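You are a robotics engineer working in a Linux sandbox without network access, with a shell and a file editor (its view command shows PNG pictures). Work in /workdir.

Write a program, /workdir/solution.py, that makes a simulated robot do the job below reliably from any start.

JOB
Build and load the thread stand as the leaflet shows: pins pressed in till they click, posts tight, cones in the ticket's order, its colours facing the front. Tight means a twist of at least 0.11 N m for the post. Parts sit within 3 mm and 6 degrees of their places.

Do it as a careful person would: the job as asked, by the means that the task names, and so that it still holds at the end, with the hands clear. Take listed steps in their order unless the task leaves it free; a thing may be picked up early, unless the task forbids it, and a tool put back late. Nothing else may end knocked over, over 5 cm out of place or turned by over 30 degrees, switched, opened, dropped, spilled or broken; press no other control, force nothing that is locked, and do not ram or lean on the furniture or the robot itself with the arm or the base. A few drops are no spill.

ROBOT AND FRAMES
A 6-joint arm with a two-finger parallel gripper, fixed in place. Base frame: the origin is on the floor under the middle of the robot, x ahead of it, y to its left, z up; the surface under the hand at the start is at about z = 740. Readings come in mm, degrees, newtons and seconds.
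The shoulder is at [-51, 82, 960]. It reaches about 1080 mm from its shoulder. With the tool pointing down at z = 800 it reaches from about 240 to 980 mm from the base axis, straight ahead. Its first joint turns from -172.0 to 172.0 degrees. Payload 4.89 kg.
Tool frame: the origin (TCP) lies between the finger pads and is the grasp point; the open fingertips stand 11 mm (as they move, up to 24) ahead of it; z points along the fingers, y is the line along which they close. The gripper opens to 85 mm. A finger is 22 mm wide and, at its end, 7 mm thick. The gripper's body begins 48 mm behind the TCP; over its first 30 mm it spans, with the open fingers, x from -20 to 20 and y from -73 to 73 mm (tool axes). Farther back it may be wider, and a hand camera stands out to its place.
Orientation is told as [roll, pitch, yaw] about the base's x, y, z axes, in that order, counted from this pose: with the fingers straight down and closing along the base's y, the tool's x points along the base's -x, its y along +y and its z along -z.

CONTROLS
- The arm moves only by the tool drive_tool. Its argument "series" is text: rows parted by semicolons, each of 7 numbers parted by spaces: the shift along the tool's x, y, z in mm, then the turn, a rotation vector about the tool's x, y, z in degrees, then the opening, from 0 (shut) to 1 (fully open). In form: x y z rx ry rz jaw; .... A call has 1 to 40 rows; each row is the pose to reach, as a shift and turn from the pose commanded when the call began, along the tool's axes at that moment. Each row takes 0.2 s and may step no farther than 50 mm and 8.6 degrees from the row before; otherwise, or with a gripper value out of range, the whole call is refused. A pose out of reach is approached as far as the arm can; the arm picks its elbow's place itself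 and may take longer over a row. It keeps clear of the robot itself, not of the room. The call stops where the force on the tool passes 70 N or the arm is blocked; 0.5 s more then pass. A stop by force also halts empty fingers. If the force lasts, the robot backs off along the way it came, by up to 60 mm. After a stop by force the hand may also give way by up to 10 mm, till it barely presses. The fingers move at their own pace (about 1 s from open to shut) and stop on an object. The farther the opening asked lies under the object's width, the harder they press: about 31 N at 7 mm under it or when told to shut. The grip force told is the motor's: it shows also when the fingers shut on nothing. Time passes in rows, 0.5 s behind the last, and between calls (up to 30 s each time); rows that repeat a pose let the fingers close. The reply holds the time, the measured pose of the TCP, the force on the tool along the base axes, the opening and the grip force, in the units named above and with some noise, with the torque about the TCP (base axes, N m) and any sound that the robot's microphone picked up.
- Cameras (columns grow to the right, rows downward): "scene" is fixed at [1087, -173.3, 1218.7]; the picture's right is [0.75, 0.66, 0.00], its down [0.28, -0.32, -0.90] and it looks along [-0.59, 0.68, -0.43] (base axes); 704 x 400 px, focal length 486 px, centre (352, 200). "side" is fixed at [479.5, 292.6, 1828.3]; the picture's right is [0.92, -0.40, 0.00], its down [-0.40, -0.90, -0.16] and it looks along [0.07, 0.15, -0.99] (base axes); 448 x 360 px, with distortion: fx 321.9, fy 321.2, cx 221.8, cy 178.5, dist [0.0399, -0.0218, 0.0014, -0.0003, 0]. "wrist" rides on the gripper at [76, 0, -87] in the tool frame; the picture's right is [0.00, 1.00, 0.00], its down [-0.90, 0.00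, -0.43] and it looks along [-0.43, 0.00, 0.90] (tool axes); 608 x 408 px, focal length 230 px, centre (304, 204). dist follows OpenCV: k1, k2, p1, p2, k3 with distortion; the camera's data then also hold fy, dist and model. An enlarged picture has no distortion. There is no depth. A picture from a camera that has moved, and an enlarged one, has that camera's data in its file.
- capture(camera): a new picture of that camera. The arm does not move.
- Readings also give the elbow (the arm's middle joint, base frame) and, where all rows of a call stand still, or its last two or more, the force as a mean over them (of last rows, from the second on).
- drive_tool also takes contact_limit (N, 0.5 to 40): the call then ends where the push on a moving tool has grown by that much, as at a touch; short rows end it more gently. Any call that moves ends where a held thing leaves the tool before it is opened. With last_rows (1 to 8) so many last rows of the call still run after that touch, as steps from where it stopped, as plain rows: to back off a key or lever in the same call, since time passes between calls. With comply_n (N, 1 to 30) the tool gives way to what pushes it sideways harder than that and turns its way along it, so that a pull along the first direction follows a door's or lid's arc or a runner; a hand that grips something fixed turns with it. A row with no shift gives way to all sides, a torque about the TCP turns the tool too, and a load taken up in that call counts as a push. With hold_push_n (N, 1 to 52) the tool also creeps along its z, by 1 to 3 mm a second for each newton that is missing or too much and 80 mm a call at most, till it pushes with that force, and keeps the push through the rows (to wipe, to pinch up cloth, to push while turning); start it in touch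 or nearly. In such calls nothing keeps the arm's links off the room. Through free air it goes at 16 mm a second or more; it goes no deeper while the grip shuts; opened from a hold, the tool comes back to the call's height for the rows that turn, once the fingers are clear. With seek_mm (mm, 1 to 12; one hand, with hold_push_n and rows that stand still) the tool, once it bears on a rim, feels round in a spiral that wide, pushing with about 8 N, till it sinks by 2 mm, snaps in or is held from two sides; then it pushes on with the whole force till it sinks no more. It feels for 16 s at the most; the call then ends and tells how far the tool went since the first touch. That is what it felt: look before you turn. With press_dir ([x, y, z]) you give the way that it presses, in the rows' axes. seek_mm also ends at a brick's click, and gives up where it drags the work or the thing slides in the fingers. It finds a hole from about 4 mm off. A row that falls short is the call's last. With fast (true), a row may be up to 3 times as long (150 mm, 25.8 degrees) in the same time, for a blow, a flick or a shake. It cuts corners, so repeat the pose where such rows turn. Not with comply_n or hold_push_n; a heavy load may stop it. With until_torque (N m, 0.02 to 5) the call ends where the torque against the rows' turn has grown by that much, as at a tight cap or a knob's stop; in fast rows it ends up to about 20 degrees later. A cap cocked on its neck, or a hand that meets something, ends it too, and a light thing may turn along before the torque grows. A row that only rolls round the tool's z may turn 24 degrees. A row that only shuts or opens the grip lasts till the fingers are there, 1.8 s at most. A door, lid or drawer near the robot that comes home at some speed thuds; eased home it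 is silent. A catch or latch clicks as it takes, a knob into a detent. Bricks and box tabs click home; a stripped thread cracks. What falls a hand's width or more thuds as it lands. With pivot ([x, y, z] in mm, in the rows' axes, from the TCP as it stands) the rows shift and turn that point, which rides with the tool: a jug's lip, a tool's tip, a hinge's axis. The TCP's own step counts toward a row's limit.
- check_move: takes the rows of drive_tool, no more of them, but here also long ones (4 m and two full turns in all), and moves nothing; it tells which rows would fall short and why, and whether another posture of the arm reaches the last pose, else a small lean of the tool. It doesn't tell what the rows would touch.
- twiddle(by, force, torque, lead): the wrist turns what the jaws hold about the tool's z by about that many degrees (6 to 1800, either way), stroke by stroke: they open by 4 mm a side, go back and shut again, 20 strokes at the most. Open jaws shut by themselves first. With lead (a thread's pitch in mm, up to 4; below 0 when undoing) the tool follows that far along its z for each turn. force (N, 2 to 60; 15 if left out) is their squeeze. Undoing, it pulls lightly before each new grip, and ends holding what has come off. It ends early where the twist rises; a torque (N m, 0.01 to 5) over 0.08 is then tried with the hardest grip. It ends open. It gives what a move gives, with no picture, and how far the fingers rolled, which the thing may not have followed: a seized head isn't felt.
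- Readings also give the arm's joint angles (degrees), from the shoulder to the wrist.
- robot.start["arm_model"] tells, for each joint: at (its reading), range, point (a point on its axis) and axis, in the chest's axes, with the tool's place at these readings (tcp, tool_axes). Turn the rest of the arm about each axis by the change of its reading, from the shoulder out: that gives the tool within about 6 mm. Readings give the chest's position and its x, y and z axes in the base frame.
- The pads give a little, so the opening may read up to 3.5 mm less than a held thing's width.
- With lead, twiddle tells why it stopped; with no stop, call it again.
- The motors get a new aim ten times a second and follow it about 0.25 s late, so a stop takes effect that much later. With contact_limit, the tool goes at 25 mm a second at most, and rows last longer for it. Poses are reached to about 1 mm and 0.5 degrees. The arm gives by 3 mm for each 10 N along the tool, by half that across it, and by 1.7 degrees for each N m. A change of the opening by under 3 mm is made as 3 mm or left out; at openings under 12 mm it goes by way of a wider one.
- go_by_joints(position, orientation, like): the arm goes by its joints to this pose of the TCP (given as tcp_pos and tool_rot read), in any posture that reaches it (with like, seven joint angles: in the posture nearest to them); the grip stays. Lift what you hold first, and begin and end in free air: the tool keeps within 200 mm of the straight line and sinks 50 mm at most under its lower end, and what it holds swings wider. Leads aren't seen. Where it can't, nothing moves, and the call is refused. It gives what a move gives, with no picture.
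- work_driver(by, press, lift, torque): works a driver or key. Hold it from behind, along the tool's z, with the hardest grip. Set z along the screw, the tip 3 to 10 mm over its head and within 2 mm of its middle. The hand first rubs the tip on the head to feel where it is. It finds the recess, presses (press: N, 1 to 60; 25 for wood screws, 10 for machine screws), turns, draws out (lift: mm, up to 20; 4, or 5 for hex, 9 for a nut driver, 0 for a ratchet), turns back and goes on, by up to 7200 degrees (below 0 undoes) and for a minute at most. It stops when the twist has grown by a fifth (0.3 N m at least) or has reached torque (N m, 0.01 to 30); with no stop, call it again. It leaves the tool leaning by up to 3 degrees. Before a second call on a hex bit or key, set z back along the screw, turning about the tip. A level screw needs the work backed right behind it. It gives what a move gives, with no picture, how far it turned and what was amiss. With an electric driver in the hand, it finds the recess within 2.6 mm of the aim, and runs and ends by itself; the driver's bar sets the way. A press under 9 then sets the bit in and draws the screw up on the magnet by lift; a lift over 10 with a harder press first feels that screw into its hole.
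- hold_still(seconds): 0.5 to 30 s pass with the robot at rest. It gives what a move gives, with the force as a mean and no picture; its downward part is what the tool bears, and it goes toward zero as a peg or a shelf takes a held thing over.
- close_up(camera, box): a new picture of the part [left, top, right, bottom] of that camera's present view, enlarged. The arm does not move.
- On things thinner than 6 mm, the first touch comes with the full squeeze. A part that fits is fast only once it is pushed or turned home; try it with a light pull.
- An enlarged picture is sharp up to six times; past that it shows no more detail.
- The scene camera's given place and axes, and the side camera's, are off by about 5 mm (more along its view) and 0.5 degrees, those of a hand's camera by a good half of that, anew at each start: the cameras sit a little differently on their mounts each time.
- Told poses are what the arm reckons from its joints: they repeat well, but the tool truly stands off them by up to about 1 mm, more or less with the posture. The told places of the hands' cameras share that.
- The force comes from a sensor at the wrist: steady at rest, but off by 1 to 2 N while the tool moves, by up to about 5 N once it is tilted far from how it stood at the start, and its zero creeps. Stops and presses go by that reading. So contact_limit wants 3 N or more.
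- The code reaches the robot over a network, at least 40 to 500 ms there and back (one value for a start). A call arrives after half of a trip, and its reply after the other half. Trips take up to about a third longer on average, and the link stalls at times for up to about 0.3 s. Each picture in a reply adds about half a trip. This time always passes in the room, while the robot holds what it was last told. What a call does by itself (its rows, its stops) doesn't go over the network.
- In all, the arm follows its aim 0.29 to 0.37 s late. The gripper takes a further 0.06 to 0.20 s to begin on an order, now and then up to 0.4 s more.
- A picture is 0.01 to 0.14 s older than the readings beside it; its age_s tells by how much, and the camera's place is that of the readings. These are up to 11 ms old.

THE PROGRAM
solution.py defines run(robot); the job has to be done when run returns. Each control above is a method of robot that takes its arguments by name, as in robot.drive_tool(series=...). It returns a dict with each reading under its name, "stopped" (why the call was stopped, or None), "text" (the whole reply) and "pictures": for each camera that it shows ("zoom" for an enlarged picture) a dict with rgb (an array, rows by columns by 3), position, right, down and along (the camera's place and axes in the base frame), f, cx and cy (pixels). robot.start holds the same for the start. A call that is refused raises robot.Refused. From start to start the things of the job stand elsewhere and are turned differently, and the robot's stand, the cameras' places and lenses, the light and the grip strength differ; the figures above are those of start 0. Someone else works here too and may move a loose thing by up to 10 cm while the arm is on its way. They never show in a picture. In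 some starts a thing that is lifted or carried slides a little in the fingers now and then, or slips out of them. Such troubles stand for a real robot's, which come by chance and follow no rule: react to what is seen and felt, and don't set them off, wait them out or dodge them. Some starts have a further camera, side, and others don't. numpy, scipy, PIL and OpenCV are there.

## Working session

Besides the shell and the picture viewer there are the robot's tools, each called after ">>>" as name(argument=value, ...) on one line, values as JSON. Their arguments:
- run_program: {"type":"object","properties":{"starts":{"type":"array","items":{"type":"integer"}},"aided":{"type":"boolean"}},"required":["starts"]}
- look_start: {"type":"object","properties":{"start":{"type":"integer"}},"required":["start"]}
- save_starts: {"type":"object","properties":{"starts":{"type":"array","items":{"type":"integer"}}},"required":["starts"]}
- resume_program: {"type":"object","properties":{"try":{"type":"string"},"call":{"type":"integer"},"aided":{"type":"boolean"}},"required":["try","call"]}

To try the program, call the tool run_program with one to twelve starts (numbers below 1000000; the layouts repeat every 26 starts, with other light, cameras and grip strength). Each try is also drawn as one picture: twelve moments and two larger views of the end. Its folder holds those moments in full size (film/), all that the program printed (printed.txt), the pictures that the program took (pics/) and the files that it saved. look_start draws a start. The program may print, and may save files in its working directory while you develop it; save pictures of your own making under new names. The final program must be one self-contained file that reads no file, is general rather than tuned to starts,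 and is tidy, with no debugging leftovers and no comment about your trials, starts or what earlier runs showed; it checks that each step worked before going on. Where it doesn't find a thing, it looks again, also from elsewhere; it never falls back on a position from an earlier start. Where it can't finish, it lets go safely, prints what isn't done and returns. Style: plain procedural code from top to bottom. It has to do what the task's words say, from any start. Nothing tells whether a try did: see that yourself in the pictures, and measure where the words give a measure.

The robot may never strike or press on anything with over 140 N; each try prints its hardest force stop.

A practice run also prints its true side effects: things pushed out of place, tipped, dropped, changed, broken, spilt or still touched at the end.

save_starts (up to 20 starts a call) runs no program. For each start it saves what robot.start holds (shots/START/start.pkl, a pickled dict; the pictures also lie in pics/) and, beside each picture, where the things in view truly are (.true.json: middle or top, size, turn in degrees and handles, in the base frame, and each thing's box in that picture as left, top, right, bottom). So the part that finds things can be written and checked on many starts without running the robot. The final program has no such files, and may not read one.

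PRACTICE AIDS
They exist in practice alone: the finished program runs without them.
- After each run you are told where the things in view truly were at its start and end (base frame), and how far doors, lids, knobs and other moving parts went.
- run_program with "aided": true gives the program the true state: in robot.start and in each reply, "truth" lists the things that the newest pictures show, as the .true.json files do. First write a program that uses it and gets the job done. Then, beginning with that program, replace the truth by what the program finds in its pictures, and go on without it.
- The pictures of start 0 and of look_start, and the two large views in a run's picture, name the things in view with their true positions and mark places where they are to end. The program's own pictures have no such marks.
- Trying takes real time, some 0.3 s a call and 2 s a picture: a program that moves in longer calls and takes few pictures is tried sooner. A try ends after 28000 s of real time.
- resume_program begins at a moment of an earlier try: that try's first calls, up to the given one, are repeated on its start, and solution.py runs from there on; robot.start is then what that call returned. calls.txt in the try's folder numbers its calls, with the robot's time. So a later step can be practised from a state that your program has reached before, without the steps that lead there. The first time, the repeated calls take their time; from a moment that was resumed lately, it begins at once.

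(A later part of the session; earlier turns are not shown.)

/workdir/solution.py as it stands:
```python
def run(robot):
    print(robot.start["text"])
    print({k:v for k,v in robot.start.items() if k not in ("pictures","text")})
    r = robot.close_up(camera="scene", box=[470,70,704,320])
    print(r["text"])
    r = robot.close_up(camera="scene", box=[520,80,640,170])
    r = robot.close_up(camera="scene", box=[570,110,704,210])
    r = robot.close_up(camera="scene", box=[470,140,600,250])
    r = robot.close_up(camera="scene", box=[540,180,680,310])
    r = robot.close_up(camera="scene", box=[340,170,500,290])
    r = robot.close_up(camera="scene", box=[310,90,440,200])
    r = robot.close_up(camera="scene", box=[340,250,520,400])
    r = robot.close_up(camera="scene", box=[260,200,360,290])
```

View /workdir/pics/m_scene0.png

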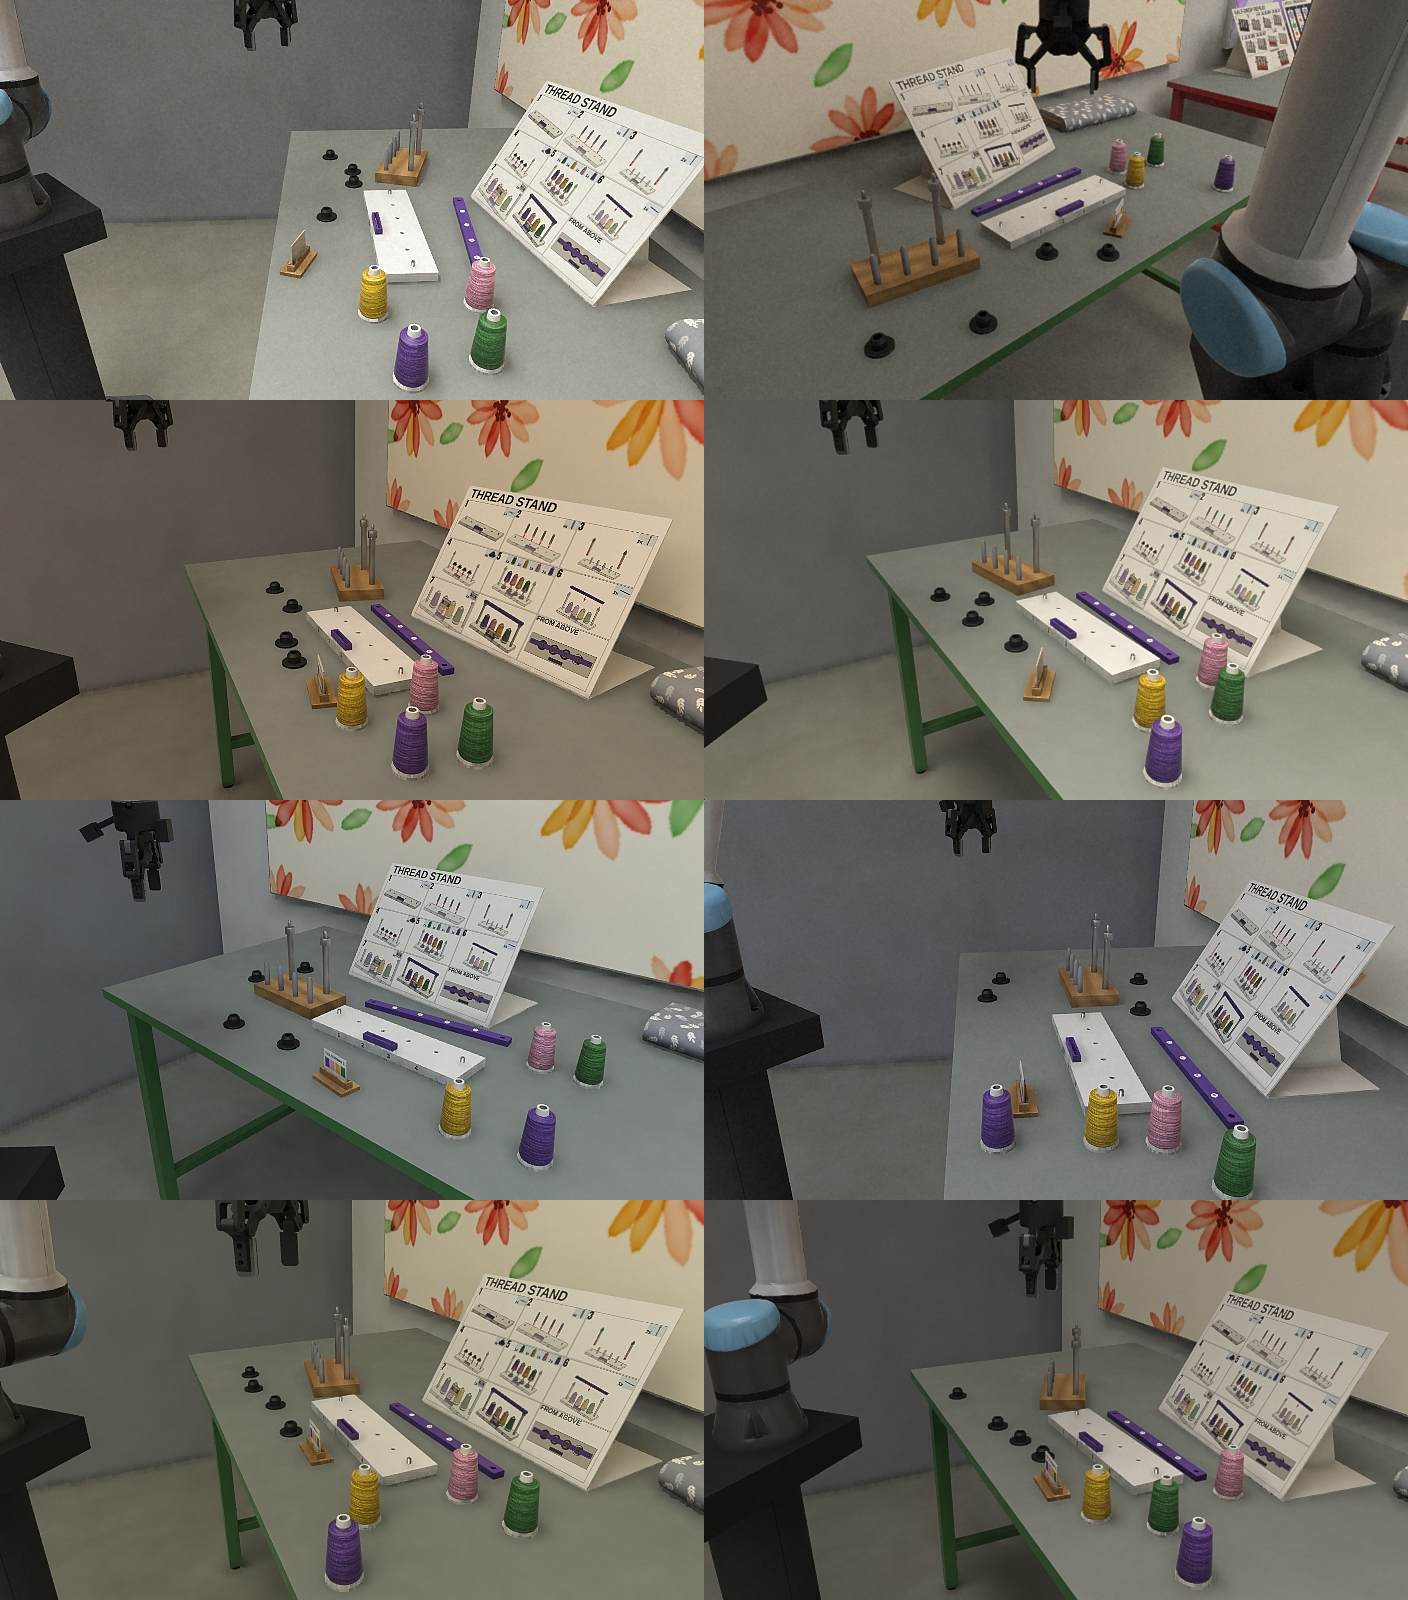

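View /workdir/pics/m_scene1.png

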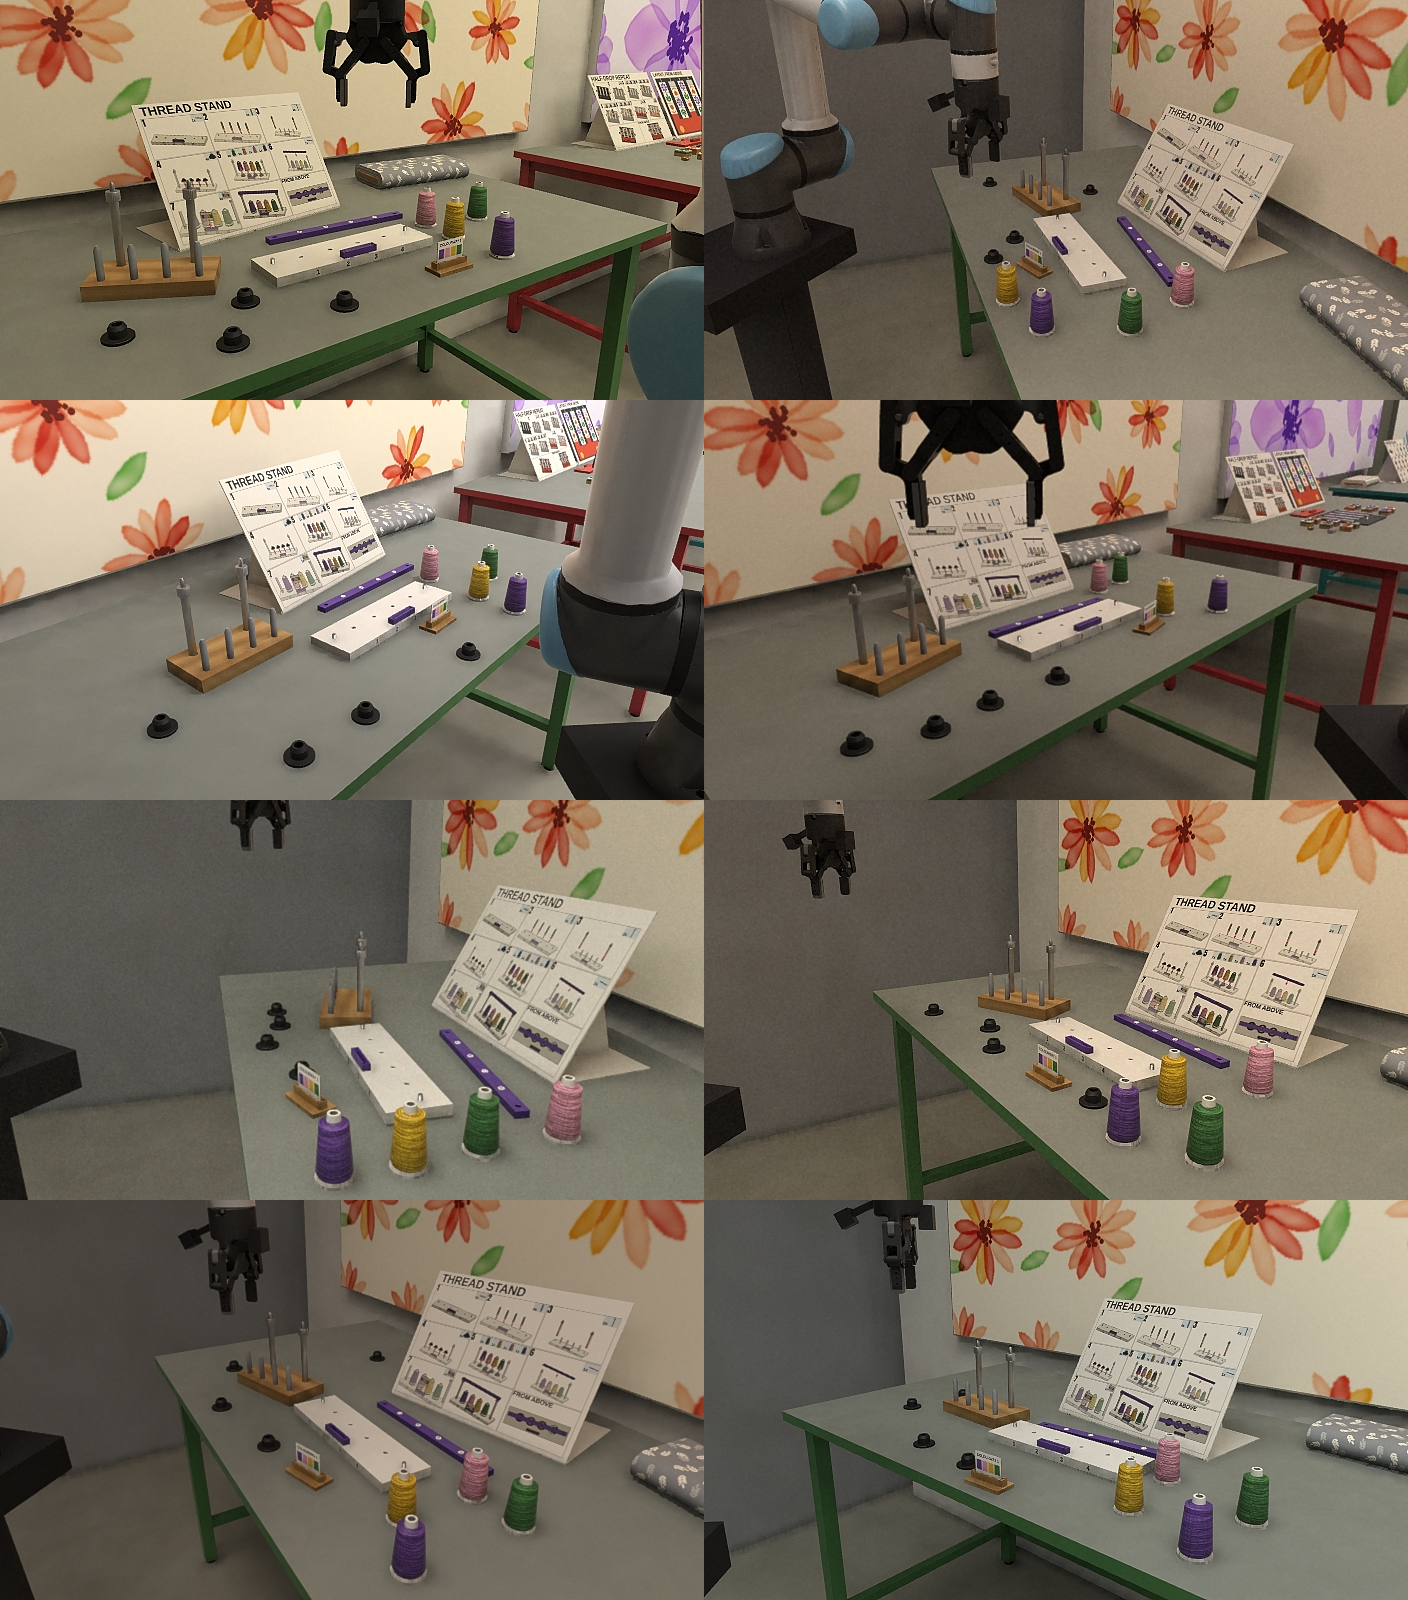

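```bash
cd /workdir && cat > tab.py <<'EOF'
import json, numpy as np, pickle, cv2
ims=[];ims2=[]
for s in range(16):
    T={}
    for c in ('scene','wrist','side'):
        try: t=json.load(open(f'shots/{s}/pics/000_{c}.true.json'))
        except: continue
        for th in t['things']:
            T[(th['name'],tuple(th['centre']))]=th
        if s==0: print([k for k in t.keys()])
    print('start',s)
    names=sorted(set(k[0] for k in T))
    for n in names:
        print('   ',n,[ (tuple(int(v) for v in th['centre']), int(th['yaw'])) for k,th in T.items() if k[0]==n], [th['size'] for k,th in T.items() if k[0]==n][0])
    d=pickle.load(open(f'shots/{s}/start.pkl','rb'))
    ims.append(d['pictures']['wrist']['rgb'])
rows=[np.hstack(ims[2*i:2*i+2]) for i in range(3)]
cv2.imwrite('pics/m_wrist0.png', np.vstack(rows)[:,:,::-1])
EOF
python3 tab.py
```

```text
['time_s', 'things']
['time_s', 'things']
['time_s', 'things']
start 0
    colour ticket [((527, 311, 772), -66)] [60.0, 2.0, 48.0]
    cone seat [((364, 647, 751), -101), ((190, 746, 751), -74), ((436, 476, 751), 117), ((310, 705, 751), 165)] [44.0, 44.0, 22.0]
    embroidery cone [((834, 222, 783), 48), ((825, 421, 783), -34), ((713, 293, 783), -99), ((893, 315, 783), -93)] [47.0, 47.0, 85.0]
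    guide rail [((706, 602, 746), -52)] [326.0, 22.0, 12.0]
    post [((398, 874, 826), -64), ((450, 766, 826), -64)] [22.0, 22.0, 165.0]
    spool pin [((337, 861, 788), -64), ((359, 816, 788), -64), ((381, 771, 788), -64), ((402, 726, 788), -64)] [12.0, 12.0, 69.0]
start 1
    colour ticket [((495, 214, 772), -19)] [60.0, 2.0, 48.0]
    cone seat [((134, 588, 751), -89), ((391, 239, 751), -24), ((190, 444, 751), -118), ((389, 356, 751), 35)] [44.0, 44.0, 22.0]
    embroidery cone [((688, -53, 783), -4), ((774, 194, 783), 29), ((694, 159, 783), -59), ((825, 91, 783), -80)] [47.0, 47.0, 85.0]
    guide rail [((646, 408, 746), -44)] [326.0, 22.0, 12.0]
    post [((309, 652, 826), -54), ((380, 554, 826), -54)] [22.0, 22.0, 165.0]
    spool pin [((252, 629, 788), -54), ((281, 588, 788), -54), ((310, 548, 788), -54), ((340, 507, 788), -54)] [12.0, 12.0, 69.0]
start 2
    colour ticket [((524, 267, 772), -56)] [60.0, 2.0, 48.0]
    cone seat [((380, 414, 751), 171), ((433, 347, 751), 77), ((204, 672, 751), 169), ((303, 578, 751), -134)] [44.0, 44.0, 22.0]
    embroidery cone [((707, 145, 783), 139), ((682, 292, 783), 122), ((598, 214, 783), -73), ((777, 198, 783), -78)] [47.0, 47.0, 85.0]
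    guide rail [((582, 530, 746), -47)] [326.0, 22.0, 12.0]
    post [((366, 844, 826), -59), ((428, 741, 826), -59)] [22.0, 22.0, 165.0]
    spool pin [((307, 826, 788), -59), ((333, 784, 788), -59), ((358, 741, 788), -59), ((384, 698, 788), -59)] [12.0, 12.0, 69.0]
start 3
    colour ticket [((564, 259, 772), -83)] [60.0, 2.0, 48.0]
    cone seat [((355, 552, 751), 26), ((251, 551, 751), 164), ((485, 377, 751), 148), ((369, 454, 751), 155)] [44.0, 44.0, 22.0]
    embroidery cone [((765, 105, 783), -65), ((826, 338, 783), -24), ((739, 207, 783), -32), ((845, 250, 783), -30)] [47.0, 47.0, 85.0]
    guide rail [((658, 507, 746), -49)] [326.0, 22.0, 12.0]
    post [((336, 764, 826), -37), ((432, 691, 826), -37)] [22.0, 22.0, 165.0]
    spool pin [((288, 725, 788), -37), ((328, 695, 788), -37), ((367, 665, 788), -37), ((407, 634, 788), -37)] [12.0, 12.0, 69.0]
start 4
    colour ticket [((514, 354, 772), -53)] [60.0, 2.0, 48.0]
    cone seat [((308, 589, 751), 105), ((442, 907, 751), 57), ((324, 847, 751), 72), ((425, 496, 751), -112)] [44.0, 44.0, 22.0]
    embroidery cone [((782, 149, 783), 56), ((876, 393, 783), -26), ((687, 217, 783), 25), ((939, 342, 783), -72)] [47.0, 47.0, 85.0]
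    guide rail [((718, 578, 746), -38)] [326.0, 22.0, 12.0]
    post [((417, 778, 826), -47), ((498, 690, 826), -47)] [22.0, 22.0, 165.0]
    spool pin [((362, 748, 788), -47), ((396, 712, 788), -47), ((430, 675, 788), -47), ((464, 638, 788), -47)] [12.0, 12.0, 69.0]
start 5
    colour ticket [((576, 198, 772), -45)] [60.0, 2.0, 48.0]
    cone seat [((181, 588, 751), 87), ((446, 791, 751), -121), ((543, 623, 751), -151), ((237, 481, 751), -58)] [44.0, 44.0, 22.0]
    embroidery cone [((616, 102, 783), -63), ((790, 233, 783), 155), ((722, 187, 783), -33), ((895, 202, 783), -66)] [47.0, 47.0, 85.0]
    guide rail [((735, 439, 746), 137)] [326.0, 22.0, 12.0]
    post [((359, 726, 826), -45), ((443, 641, 826), -45)] [22.0, 22.0, 165.0]
    spool pin [((306, 695, 788), -45), ((341, 659, 788), -45), ((376, 624, 788), -45), ((412, 588, 788), -45)] [12.0, 12.0, 69.0]
start 6
    colour ticket [((563, 250, 772), -48)] [60.0, 2.0, 48.0]
    cone seat [((225, 572, 751), 79), ((481, 312, 751), -177), ((287, 488, 751), 78), ((386, 417, 751), -162)] [44.0, 44.0, 22.0]
    embroidery cone [((731, -22, 783), -51), ((828, 205, 783), 21), ((712, 96, 783), 106), ((916, 155, 783), -83)] [47.0, 47.0, 85.0]
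    guide rail [((750, 388, 746), -41)] [326.0, 22.0, 12.0]
    post [((425, 668, 826), -57), ((491, 567, 826), -57)] [22.0, 22.0, 165.0]
    spool pin [((367, 648, 788), -57), ((394, 606, 788), -57), ((421, 564, 788), -57), ((449, 522, 788), -57)] [12.0, 12.0, 69.0]
start 7
    colour ticket [((574, 95, 772), -51)] [60.0, 2.0, 48.0]
    cone seat [((200, 440, 751), 50), ((518, 198, 751), -143), ((375, 303, 751), 13), ((450, 250, 751), 27)] [44.0, 44.0, 22.0]
    embroidery cone [((825, -58, 783), -50), ((851, 177, 783), 22), ((669, 37, 783), 51), ((769, 40, 783), -21)] [47.0, 47.0, 85.0]
    guide rail [((695, 327, 746), -47)] [326.0, 22.0, 12.0]
    post [((450, 602, 826), -72), ((487, 487, 826), -72)] [22.0, 22.0, 165.0]
    spool pin [((388, 598, 788), -72), ((404, 550, 788), -72), ((419, 502, 788), -72), ((434, 455, 788), -72)] [12.0, 12.0, 69.0]
start 8
    colour ticket [((601, 294, 772), -46)] [60.0, 2.0, 48.0]
    cone seat [((413, 601, 751), -37), ((429, 449, 751), -17), ((283, 732, 751), -80), ((296, 574, 751), -48)] [44.0, 44.0, 22.0]
    embroidery cone [((683, 197, 783), -31), ((835, 345, 783), -47), ((766, 286, 783), -34), ((903, 234, 783), -158)] [47.0, 47.0, 85.0]
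    guide rail [((774, 527, 746), 132)] [326.0, 22.0, 12.0]
    post [((461, 835, 826), -73), ((497, 720, 826), -73)] [22.0, 22.0, 165.0]
    spool pin [((399, 831, 788), -73), ((414, 783, 788), -73), ((429, 736, 788), -73), ((444, 688, 788), -73)] [12.0, 12.0, 69.0]
start 9
    colour ticket [((575, 234, 772), -23)] [60.0, 2.0, 48.0]
    cone seat [((213, 622, 751), -162), ((512, 694, 751), 55), ((466, 337, 751), 91), ((471, 232, 751), 144)] [44.0, 44.0, 22.0]
    embroidery cone [((690, 48, 783), -35), ((895, 247, 783), -16), ((586, 103, 783), -55), ((833, 117, 783), -33)] [47.0, 47.0, 85.0]
    guide rail [((762, 422, 746), -51)] [326.0, 22.0, 12.0]
    post [((394, 628, 826), -33), ((495, 563, 826), -33)] [22.0, 22.0, 165.0]
    spool pin [((349, 585, 788), -33), ((391, 558, 788), -33), ((433, 531, 788), -33), ((475, 504, 788), -33)] [12.0, 12.0, 69.0]
start 10
    colour ticket [((565, 203, 772), -44)] [60.0, 2.0, 48.0]
    cone seat [((196, 476, 751), 130), ((278, 377, 751), 149), ((271, 678, 751), -123), ((443, 174, 751), -61)] [44.0, 44.0, 22.0]
    embroidery cone [((613, 29, 783), -56), ((795, 175, 783), -47), ((684, 86, 783), -91), ((790, 33, 783), -38)] [47.0, 47.0, 85.0]
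    guide rail [((756, 323, 746), 135)] [326.0, 22.0, 12.0]
    post [((442, 664, 826), -45), ((527, 579, 826), -45)] [22.0, 22.0, 165.0]
    spool pin [((389, 632, 788), -45), ((425, 596, 788), -45), ((460, 561, 788), -45), ((496, 526, 788), -45)] [12.0, 12.0, 69.0]
start 11
    colour ticket [((600, 287, 772), -35)] [60.0, 2.0, 48.0]
    cone seat [((276, 591, 751), -17), ((159, 762, 751), -122), ((360, 484, 751), 167), ((200, 661, 751), 5)] [44.0, 44.0, 22.0]
    embroidery cone [((707, 111, 783), -151), ((859, 374, 783), -52), ((690, 237, 783), -31), ((939, 310, 783), 38)] [47.0, 47.0, 85.0]
    guide rail [((663, 497, 746), -48)] [326.0, 22.0, 12.0]
    post [((379, 821, 826), -32), ((480, 757, 826), -32)] [22.0, 22.0, 165.0]
    spool pin [((334, 779, 788), -32), ((376, 752, 788), -32), ((418, 725, 788), -32), ((461, 698, 788), -32)] [12.0, 12.0, 69.0]
start 12
    colour ticket [((514, 256, 772), -24)] [60.0, 2.0, 48.0]
    cone seat [((447, 331, 751), -13), ((218, 561, 751), -125), ((320, 400, 751), 141), ((278, 495, 751), 1)] [44.0, 44.0, 22.0]
    embroidery cone [((639, 123, 783), -78), ((849, 346, 783), -26), ((704, 184, 783), -32), ((768, 261, 783), -27)] [47.0, 47.0, 85.0]
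    guide rail [((688, 493, 746), 130)] [326.0, 22.0, 12.0]
    post [((349, 703, 826), -61), ((406, 598, 826), -61)] [22.0, 22.0, 165.0]
    spool pin [((289, 688, 788), -61), ((313, 644, 788), -61), ((337, 600, 788), -61), ((361, 556, 788), -61)] [12.0, 12.0, 69.0]
start 13
    colour ticket [((533, 378, 772), -41)] [60.0, 2.0, 48.0]
    cone seat [((396, 493, 751), -40), ((177, 687, 751), 10), ((346, 607, 751), 61), ((619, 314, 751), 70)] [44.0, 44.0, 22.0]
    embroidery cone [((677, 217, 783), -11), ((864, 410, 783), -128), ((734, 340, 783), -101), ((780, 189, 783), -85)] [47.0, 47.0, 85.0]
    guide rail [((709, 624, 746), -47)] [326.0, 22.0, 12.0]
    post [((323, 826, 826), -20), ((435, 784, 826), -20)] [22.0, 22.0, 165.0]
    spool pin [((288, 775, 788), -20), ((335, 757, 788), -20), ((382, 740, 788), -20), ((428, 722, 788), -20)] [12.0, 12.0, 69.0]
start 14
    colour ticket [((579, 201, 772), -30)] [60.0, 2.0, 48.0]
    cone seat [((570, 800, 751), -171), ((305, 410, 751), -146), ((223, 630, 751), -14), ((473, 279, 751), 99)] [44.0, 44.0, 22.0]
    embroidery cone [((775, 27, 783), -12), ((849, 215, 783), -31), ((749, 129, 783), -46), ((916, 158, 783), -159)] [47.0, 47.0, 85.0]
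    guide rail [((757, 393, 746), -44)] [326.0, 22.0, 12.0]
    post [((348, 601, 826), -29), ((452, 542, 826), -29)] [22.0, 22.0, 165.0]
    spool pin [((305, 556, 788), -29), ((349, 531, 788), -29), ((392, 507, 788), -29), ((436, 482, 788), -29)] [12.0, 12.0, 69.0]
start 15
    colour ticket [((481, 346, 772), -42)] [60.0, 2.0, 48.0]
    cone seat [((387, 897, 751), -40), ((269, 815, 751), -48), ((439, 433, 751), 74), ((341, 548, 751), -83)] [44.0, 44.0, 22.0]
    embroidery cone [((761, 110, 783), 166), ((786, 345, 783), -44), ((699, 239, 783), -14), ((872, 191, 783), -31)] [47.0, 47.0, 85.0]
    guide rail [((704, 532, 746), -41)] [326.0, 22.0, 12.0]
    post [((437, 806, 826), -49), ((516, 715, 826), -49)] [22.0, 22.0, 165.0]
    spool pin [((382, 777, 788), -49), ((415, 740, 788), -49), ((448, 702, 788), -49), ((481, 664, 788), -49)] [12.0, 12.0, 69.0]
```

View /workdir/pics/m_wrist0.png

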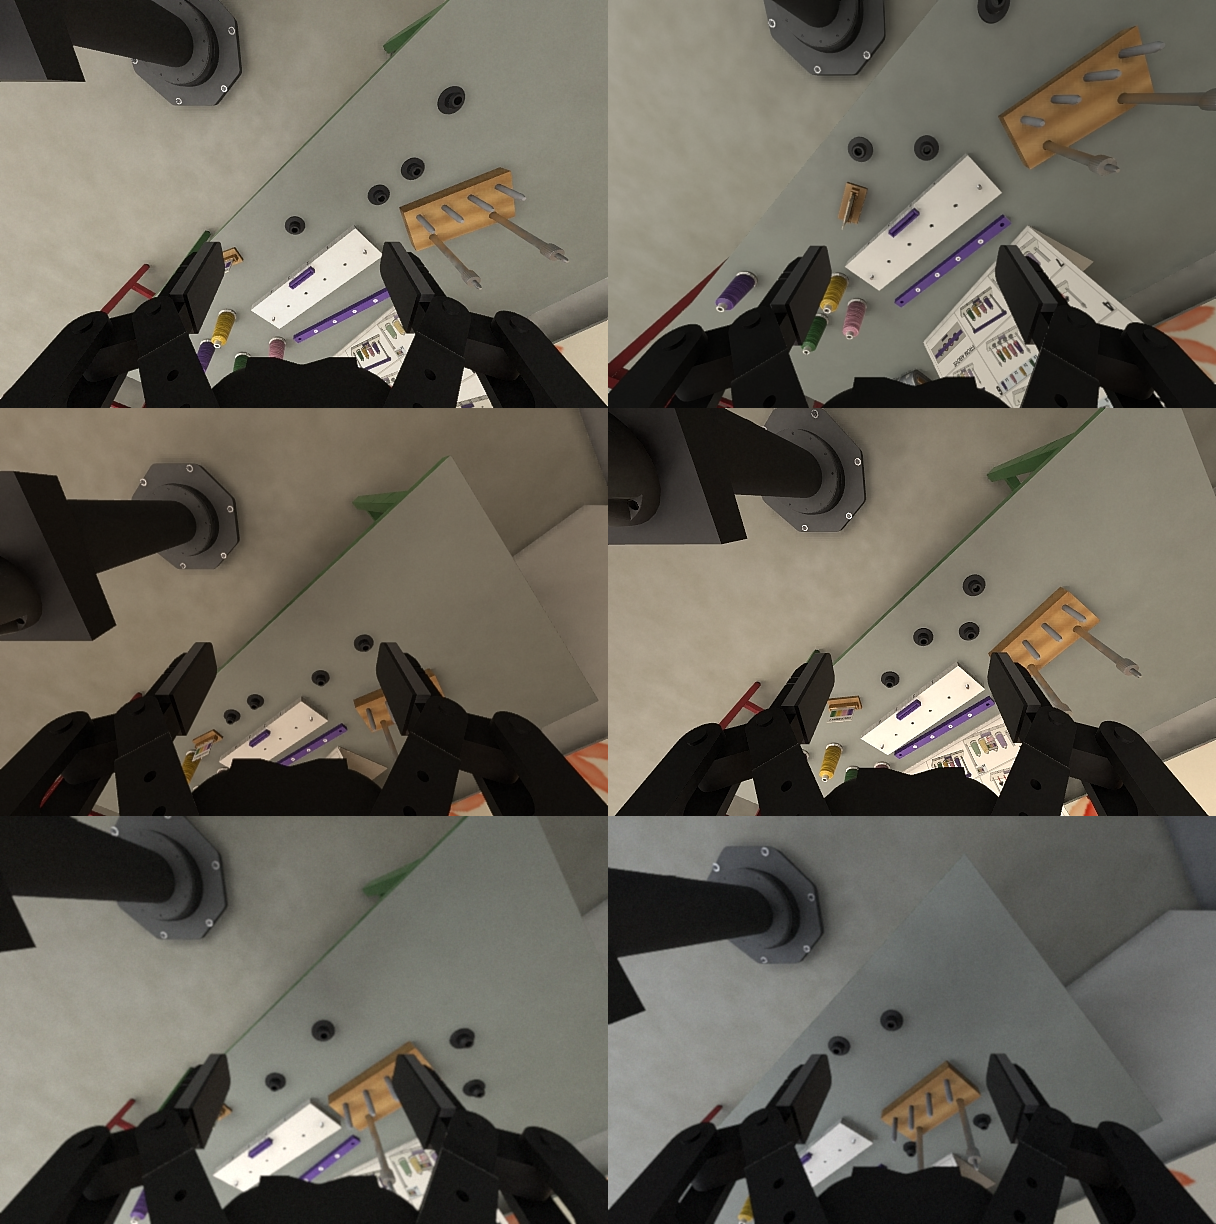

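```bash
cd /workdir && mkdir -p dev && cat > dev/lib0.py <<'EOF'
import numpy as np, cv2, time, pickle
from scipy.spatial.transform import Rotation as Rot
R0 = np.diag([-1.0, 1.0, -1.0])
def rot(yaw, pitch=0.0, roll=0.0):
    return Rot.from_euler("xyz", [roll, pitch, yaw], degrees=True).as_matrix() @ R0
def tilt(yaw, t):
    "hand at yaw, then tilted so that fingers point forward (away from camera side) by t"
    return rot(yaw) @ Rot.from_euler("y", -t, degrees=True).as_matrix()
class S: pass
def init(robot):
    S.robot = robot; S.r = robot.start; S.jaw = min(1.0, robot.start["grip_width"]/85); sync()
def pose(r):
    a = r["tool_rot"]
    return np.array(r["tcp_pos"], float), rot(a[2], a[1], a[0])
def sync():
    S.p, S.R = pose(S.r)
def show(r, tag=""):
    print(tag, {k: r[k] for k in ("clock","tcp_pos","tool_rot","force","torque","grip_width","grasp_force","stopped") if k in r}, list(r.get("pictures",{}).keys()), [l for l in r["text"].split("\n") if l.split(":")[0] not in ("clock","tcp_pos","tool_rot","force","torque","grip_width","grasp_force","joint angles","elbow","chest position","chest axes")])
def drive(rows, tag="", **kw):
    txt = "; ".join(" ".join("%.3f" % v for v in row) for row in rows)
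    S.r = S.robot.drive_tool(series=txt, **kw)
    show(S.r, tag)
    return S.r
def move(p=None, R=None, jaw=None, step=40.0, astep=8.0, hold=2, tag="", **kw):
    p = S.p if p is None else np.array(p, float)
    R = S.R if R is None else R
    jaw = S.jaw if jaw is None else jaw
    while True:
        d = S.R.T @ (p - S.p); w = Rot.from_matrix(S.R.T @ R).as_rotvec(degrees=True)
        n = max(1, int(np.ceil(max(np.linalg.norm(d)/step, np.linalg.norm(w)/astep))))
        m = min(n, 40-hold)
        rows = [list(d*k/n)+list(w*k/n)+[jaw] for k in range(1, m+1)]
        if m == n: rows += [rows[-1]]*hold
        r = drive(rows, tag, **kw); S.jaw = jaw
        if r["stopped"]:
            sync(); return r
        S.p = S.p + S.R @ d*m/n; S.R = S.R @ Rot.from_rotvec(w*m/n, degrees=True).as_matrix()
        if m == n: return r
def proj(pic, P):
    d = np.array(P, float) - np.array(pic["position"])
    z = d @ np.array(pic["along"])
    return np.stack([pic["cx"] + pic["f"]*(d @ np.array(pic["right"]))/z, pic["cy"] + pic["f"]*(d @ np.array(pic["down"]))/z], -1)
def wristcam():
    p, R = pose(S.r)
    return dict(position=p+R@[76,0,-87], right=R@[0,1,0], down=R@[-0.9028,0,-0.4301], along=R@[-0.4301,0,0.9028], f=230., cx=304., cy=204.)
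def zoom(P, k=4, cam="wrist"):
    c = wristcam() if cam=="wrist" else S.robot.start["pictures"][cam]
    u, v = proj(c, P)
    W,H = 2*c["cx"], 2*c["cy"]
    u = np.clip(u, W/2/k, W-W/2/k); v = np.clip(v, H/2/k, H-H/2/k)
    r = S.robot.close_up(camera=cam, box=[int(round(x)) for x in (u-W/2/k, v-H/2/k, u+W/2/k, v+H/2/k)])
    return r["pictures"]["zoom"]
def truth(name):
    return [t for t in S.robot.start["truth"] if t["name"]==name]
def uv(a):
    return np.array([np.cos(np.radians(a)), np.sin(np.radians(a)), 0.0])
EOF
cat > dev/e1.py <<'EOF'
def run(robot):
    init(robot)
    print(robot.start["pictures"]["wrist"].keys())
    B = np.array([590., 520, 755])
    r = move(B+[0,0,300]+uv(40)*40, rot(40))
    print(r["text"])
    robot.capture(camera="wrist")
    r = move(B+[0,0,180]+uv(40)*40, rot(40))
    robot.capture(camera="wrist")
    for k in (-110,0,110):
        z = zoom(B+uv(-50)*k, 3)
    print({k:v for k,v in z.items() if k!="rgb"})
    robot.capture(camera="scene")
    zoom(S.p+[0,0,70], 3, "scene")
    move(jaw=0, hold=6)
    zoom(S.p+[0,0,70], 3, "scene")
    robot.capture(camera="wrist")
    move(R=rot(-50))
    zoom(S.p+[0,0,70], 3, "scene")
    move(jaw=1, hold=6)
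    zoom(S.p+[0,0,70], 3, "scene")
    robot.capture(camera="wrist")
    T = np.array(truth("colour ticket")[0]["centre"])
    move(T+[0,0,200]-uv(24)*60, rot(24))
    move(T+[0,0,100]-uv(24)*60, rot(24))
    robot.capture(camera="wrist")
    zoom(T, 4)
EOF
cat dev/lib0.py dev/e1.py > solution.py
```

```text
(no output)
```

>>> run_program(starts=[0], aided=true)

```text
start 0: the program ran to its end; ended at 25 s after 21 calls; force stops 0; side effects: none; picture: runs/004_start0/film.png
truly, at the start (base frame, mm): cone seat middle [364.0, 647.0, 751.0], turned -101.0 degrees; embroidery cone middle [834.0, 222.0, 783.0], turned 48.0 degrees; cone seat middle [190.0, 746.0, 751.0], turned -74.0 degrees; embroidery cone middle [825.0, 421.0, 783.0], turned -34.0 degrees; cone seat middle [436.0, 476.0, 751.0], turned 117.0 degrees; embroidery cone middle [713.0, 293.0, 783.0], turned -99.0 degrees; cone seat middle [310.0, 705.0, 751.0], turned 165.0 degrees; embroidery cone middle [893.0, 315.0, 783.0], turned -93.0 degrees; guide rail middle [706.0, 602.0, 746.0], turned -52.0 degrees; colour ticket middle [527.0, 311.0, 772.0], turned -66.0 degrees; spool pin middle [337.0, 861.0, 788.0], turned -64.0 degrees; spool pin middle [359.0, 816.0, 788.0], turned -64.0 degrees; spool pin middle [381.0, 771.0, 788.0], turned -64.0 degrees; spool pin middle [402.0, 726.0, 788.0], turned -64.0 degrees; post middle [398.0, 874.0, 826.0], turned -64.0 degrees; post middle [450.0, 766.0, 826.0], turned -64.0 degrees
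truly, at the end (base frame, mm): cone seat middle [364.0, 647.0, 751.0], turned -101.0 degrees; embroidery cone middle [834.0, 222.0, 783.0], turned 48.0 degrees; cone seat middle [190.0, 746.0, 751.0], turned -74.0 degrees; embroidery cone middle [825.0, 421.0, 783.0], turned -34.0 degrees; cone seat middle [436.0, 476.0, 751.0], turned 117.0 degrees; embroidery cone middle [713.0, 293.0, 783.0], turned -99.0 degrees; cone seat middle [310.0, 705.0, 751.0], turned 165.0 degrees; embroidery cone middle [893.0, 315.0, 783.0], turned -93.0 degrees; guide rail middle [706.0, 602.0, 746.0], turned -52.0 degrees; colour ticket middle [527.0, 311.0, 772.0], turned -66.0 degrees; spool pin middle [337.0, 861.0, 788.0], turned -64.0 degrees; spool pin middle [359.0, 816.0, 788.0], turned -64.0 degrees; spool pin middle [381.0, 771.0, 788.0], turned -64.0 degrees; spool pin middle [402.0, 726.0, 788.0], turned -64.0 degrees; post middle [398.0, 874.0, 826.0], turned -64.0 degrees; post middle [450.0, 766.0, 826.0], turned -64.0 degrees
nts allow a turn about the tool's z of: [180.0, -170.0]"]
clock: 3.2
tcp_pos: [620.6, 545.2, 1054.6]
tool_rot: [0.1, -0.1, 40.1]
force: [0.2, -0.2, -0.3]
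mean force: [0.44, -0.06, 0.22]
torque: [0.01, 0.04, 0.02]
grip_width: 85.1
grasp_force: 0.0
joint angles: [34.3, 40.9, 0.0, 46.9, 87.8, 89.9, -5.8]
elbow: [286.0, 163.0, 1280.9]
joints allow a turn about the tool's z of: [180.0, -170.0]
chest position: [-0.1, -0.2, 960.0]
chest axes: [[1.0, 0.0, 0.0], [0.0, 1.0, 0.0], [0.0, 0.0, 1.0]]
 {'clock': 5.4, 'tcp_pos': [621.0, 545.4, 935.0], 'tool_rot': [0.1, -0.1, 40.1], 'force': [0.7, -0.3, 0.3], 'torque': [0.05, 0.1, 0.02], 'grip_width': 85.1, 'grasp_force': 0.1, 'stopped': None} [] ['mean force: [0.74, 0.13, -0.3]', "joints allow a turn about the tool's z of: [180.0, -170.0]"]
{'position': array([ 561.8,  496.5, 1021.8]), 'right': array([-0.6441,  0.765 ,  0.0013]), 'down': array([0.6902, 0.5804, 0.4322]), 'along': array([ 0.3298,  0.2792, -0.9017]), 'f': 688.8, 'cx': 599.0, 'cy': 425.6, 'age_s': 0.036}
 {'clock': 10.8, 'tcp_pos': [620.9, 545.4, 935.0], 'tool_rot': [0.1, -0.1, 40.1], 'force': [0.9, 0.0, 0.2], 'torque': [0.0, 0.13, 0.03], 'grip_width': 0.0, 'grasp_force': 22.8, 'stopped': None} [] ['mean force: [0.58, -0.2, 0.16]', "joints allow a turn about the tool's z of: [180.0, -170.0]"]
 {'clock': 15.1, 'tcp_pos': [620.9, 545.5, 934.9], 'tool_rot': [0.0, -0.2, -50.0], 'force': [0.0, 0.0, 0.5], 'torque': [-0.01, 0.0, 0.02], 'grip_width': 0.0, 'grasp_force': 22.7, 'stopped': None} [] ['mean force: [0.02, 0.22, 0.41]', "joints allow a turn about the tool's z of: [90.0, -260.0]"]
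 {'clock': 18.9, 'tcp_pos': [620.9, 545.5, 934.9], 'tool_rot': [0.0, -0.2, -50.0], 'force': [0.1, 0.3, 0.3], 'torque': [-0.05, 0.02, 0.01], 'grip_width': 84.7, 'grasp_force': 0.1, 'stopped': None} [] ['mean force: [-0.02, 0.25, 0.39]', "joints allow a turn about the tool's z of: [90.0, -260.0]"]
 {'clock': 22.8, 'tcp_pos': [472.2, 286.4, 972.5], 'tool_rot': [-0.2, 0.0, 24.0], 'force': [0.1, 0.4, -0.3], 'torque': [-0.05, 0.03, -0.01], 'grip_width': 84.7, 'grasp_force': 0.1, 'stopped': None} [] ['mean force: [-0.23, -0.2, -0.21]', "joints allow a turn about the tool's z of: [180.0, -170.0]"]
 {'clock': 24.6, 'tcp_pos': [471.9, 285.7, 872.0], 'tool_rot': [-0.2, -0.1, 23.9], 'force': [0.1, 0.1, 0.5], 'torque': [-0.01, 0.02, 0.04], 'grip_width': 84.7, 'grasp_force': 0.2, 'stopped': None} [] ['mean force: [0.49, 0.35, 0.12]', "joints allow a turn about the tool's z of: [180.0, -170.0]"]
```

```bash
cd /workdir && ls runs/004_start0/pics | grep png | tr '\n' ' '; cat runs/004_start0/calls.txt | cut -c1-150 | head -30; cat > m.py <<'EOF'
import sys, cv2, numpy as np
# usage: m.py out cols scale files...
out, cols, sc = sys.argv[1], int(sys.argv[2]), float(sys.argv[3])
ims=[cv2.imread(f) for f in sys.argv[4:]]
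H=max(i.shape[0] for i in ims); W=max(i.shape[1] for i in ims)
o=[]
for f,i in zip(sys.argv[4:],ims):
    c=np.zeros((H,W,3),np.uint8); c[:i.shape[0],:i.shape[1]]=i
    c=cv2.resize(c,None,fx=sc,fy=sc,interpolation=cv2.INTER_AREA)
    cv2.putText(c,f.split('/')[-1][:-4],(3,14),0,0.45,(0,255,255),1); o.append(c)
while len(o)%cols: o.append(o[0]*0)
cv2.imwrite(out,np.vstack([np.hstack(o[i:i+cols]) for i in range(0,len(o),cols)]))
EOF
cd runs/004_start0/pics; F=$(ls *.png | tail -n +4); python3 /workdir/m.py /workdir/pics/a.png 2 1 $(echo $F | cut -d' ' -f1-6);  python3 /workdir/m.py /workdir/pics/b.png 2 1 $(echo $F | cut -d' ' -f7-14)
```

```text
000_scene.png 000_side.png 000_wrist.png 002_wrist.png 005_wrist.png 006_zoom.png 007_zoom.png 008_zoom.png 009_scene.png 010_zoom.png 012_zoom.png 013_wrist.png 016_zoom.png 018_zoom.png 019_wrist.png 023_wrist.png 024_zoom.png 1 3.2 s drive_tool
2 3.4 s capture
3 5.4 s drive_tool
4 5.6 s capture
5 5.9 s close_up
6 6.2 s close_up
7 6.5 s close_up
8 7.0 s capture
9 7.3 s close_up
10 10.8 s drive_tool
11 11.0 s close_up
12 11.4 s capture
13 15.1 s drive_tool
14 15.3 s close_up
15 18.9 s drive_tool
16 19.1 s close_up
17 19.4 s capture
18 22.8 s drive_tool
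19 24.6 s drive_tool
20 24.9 s capture
21 25.2 s close_up
```

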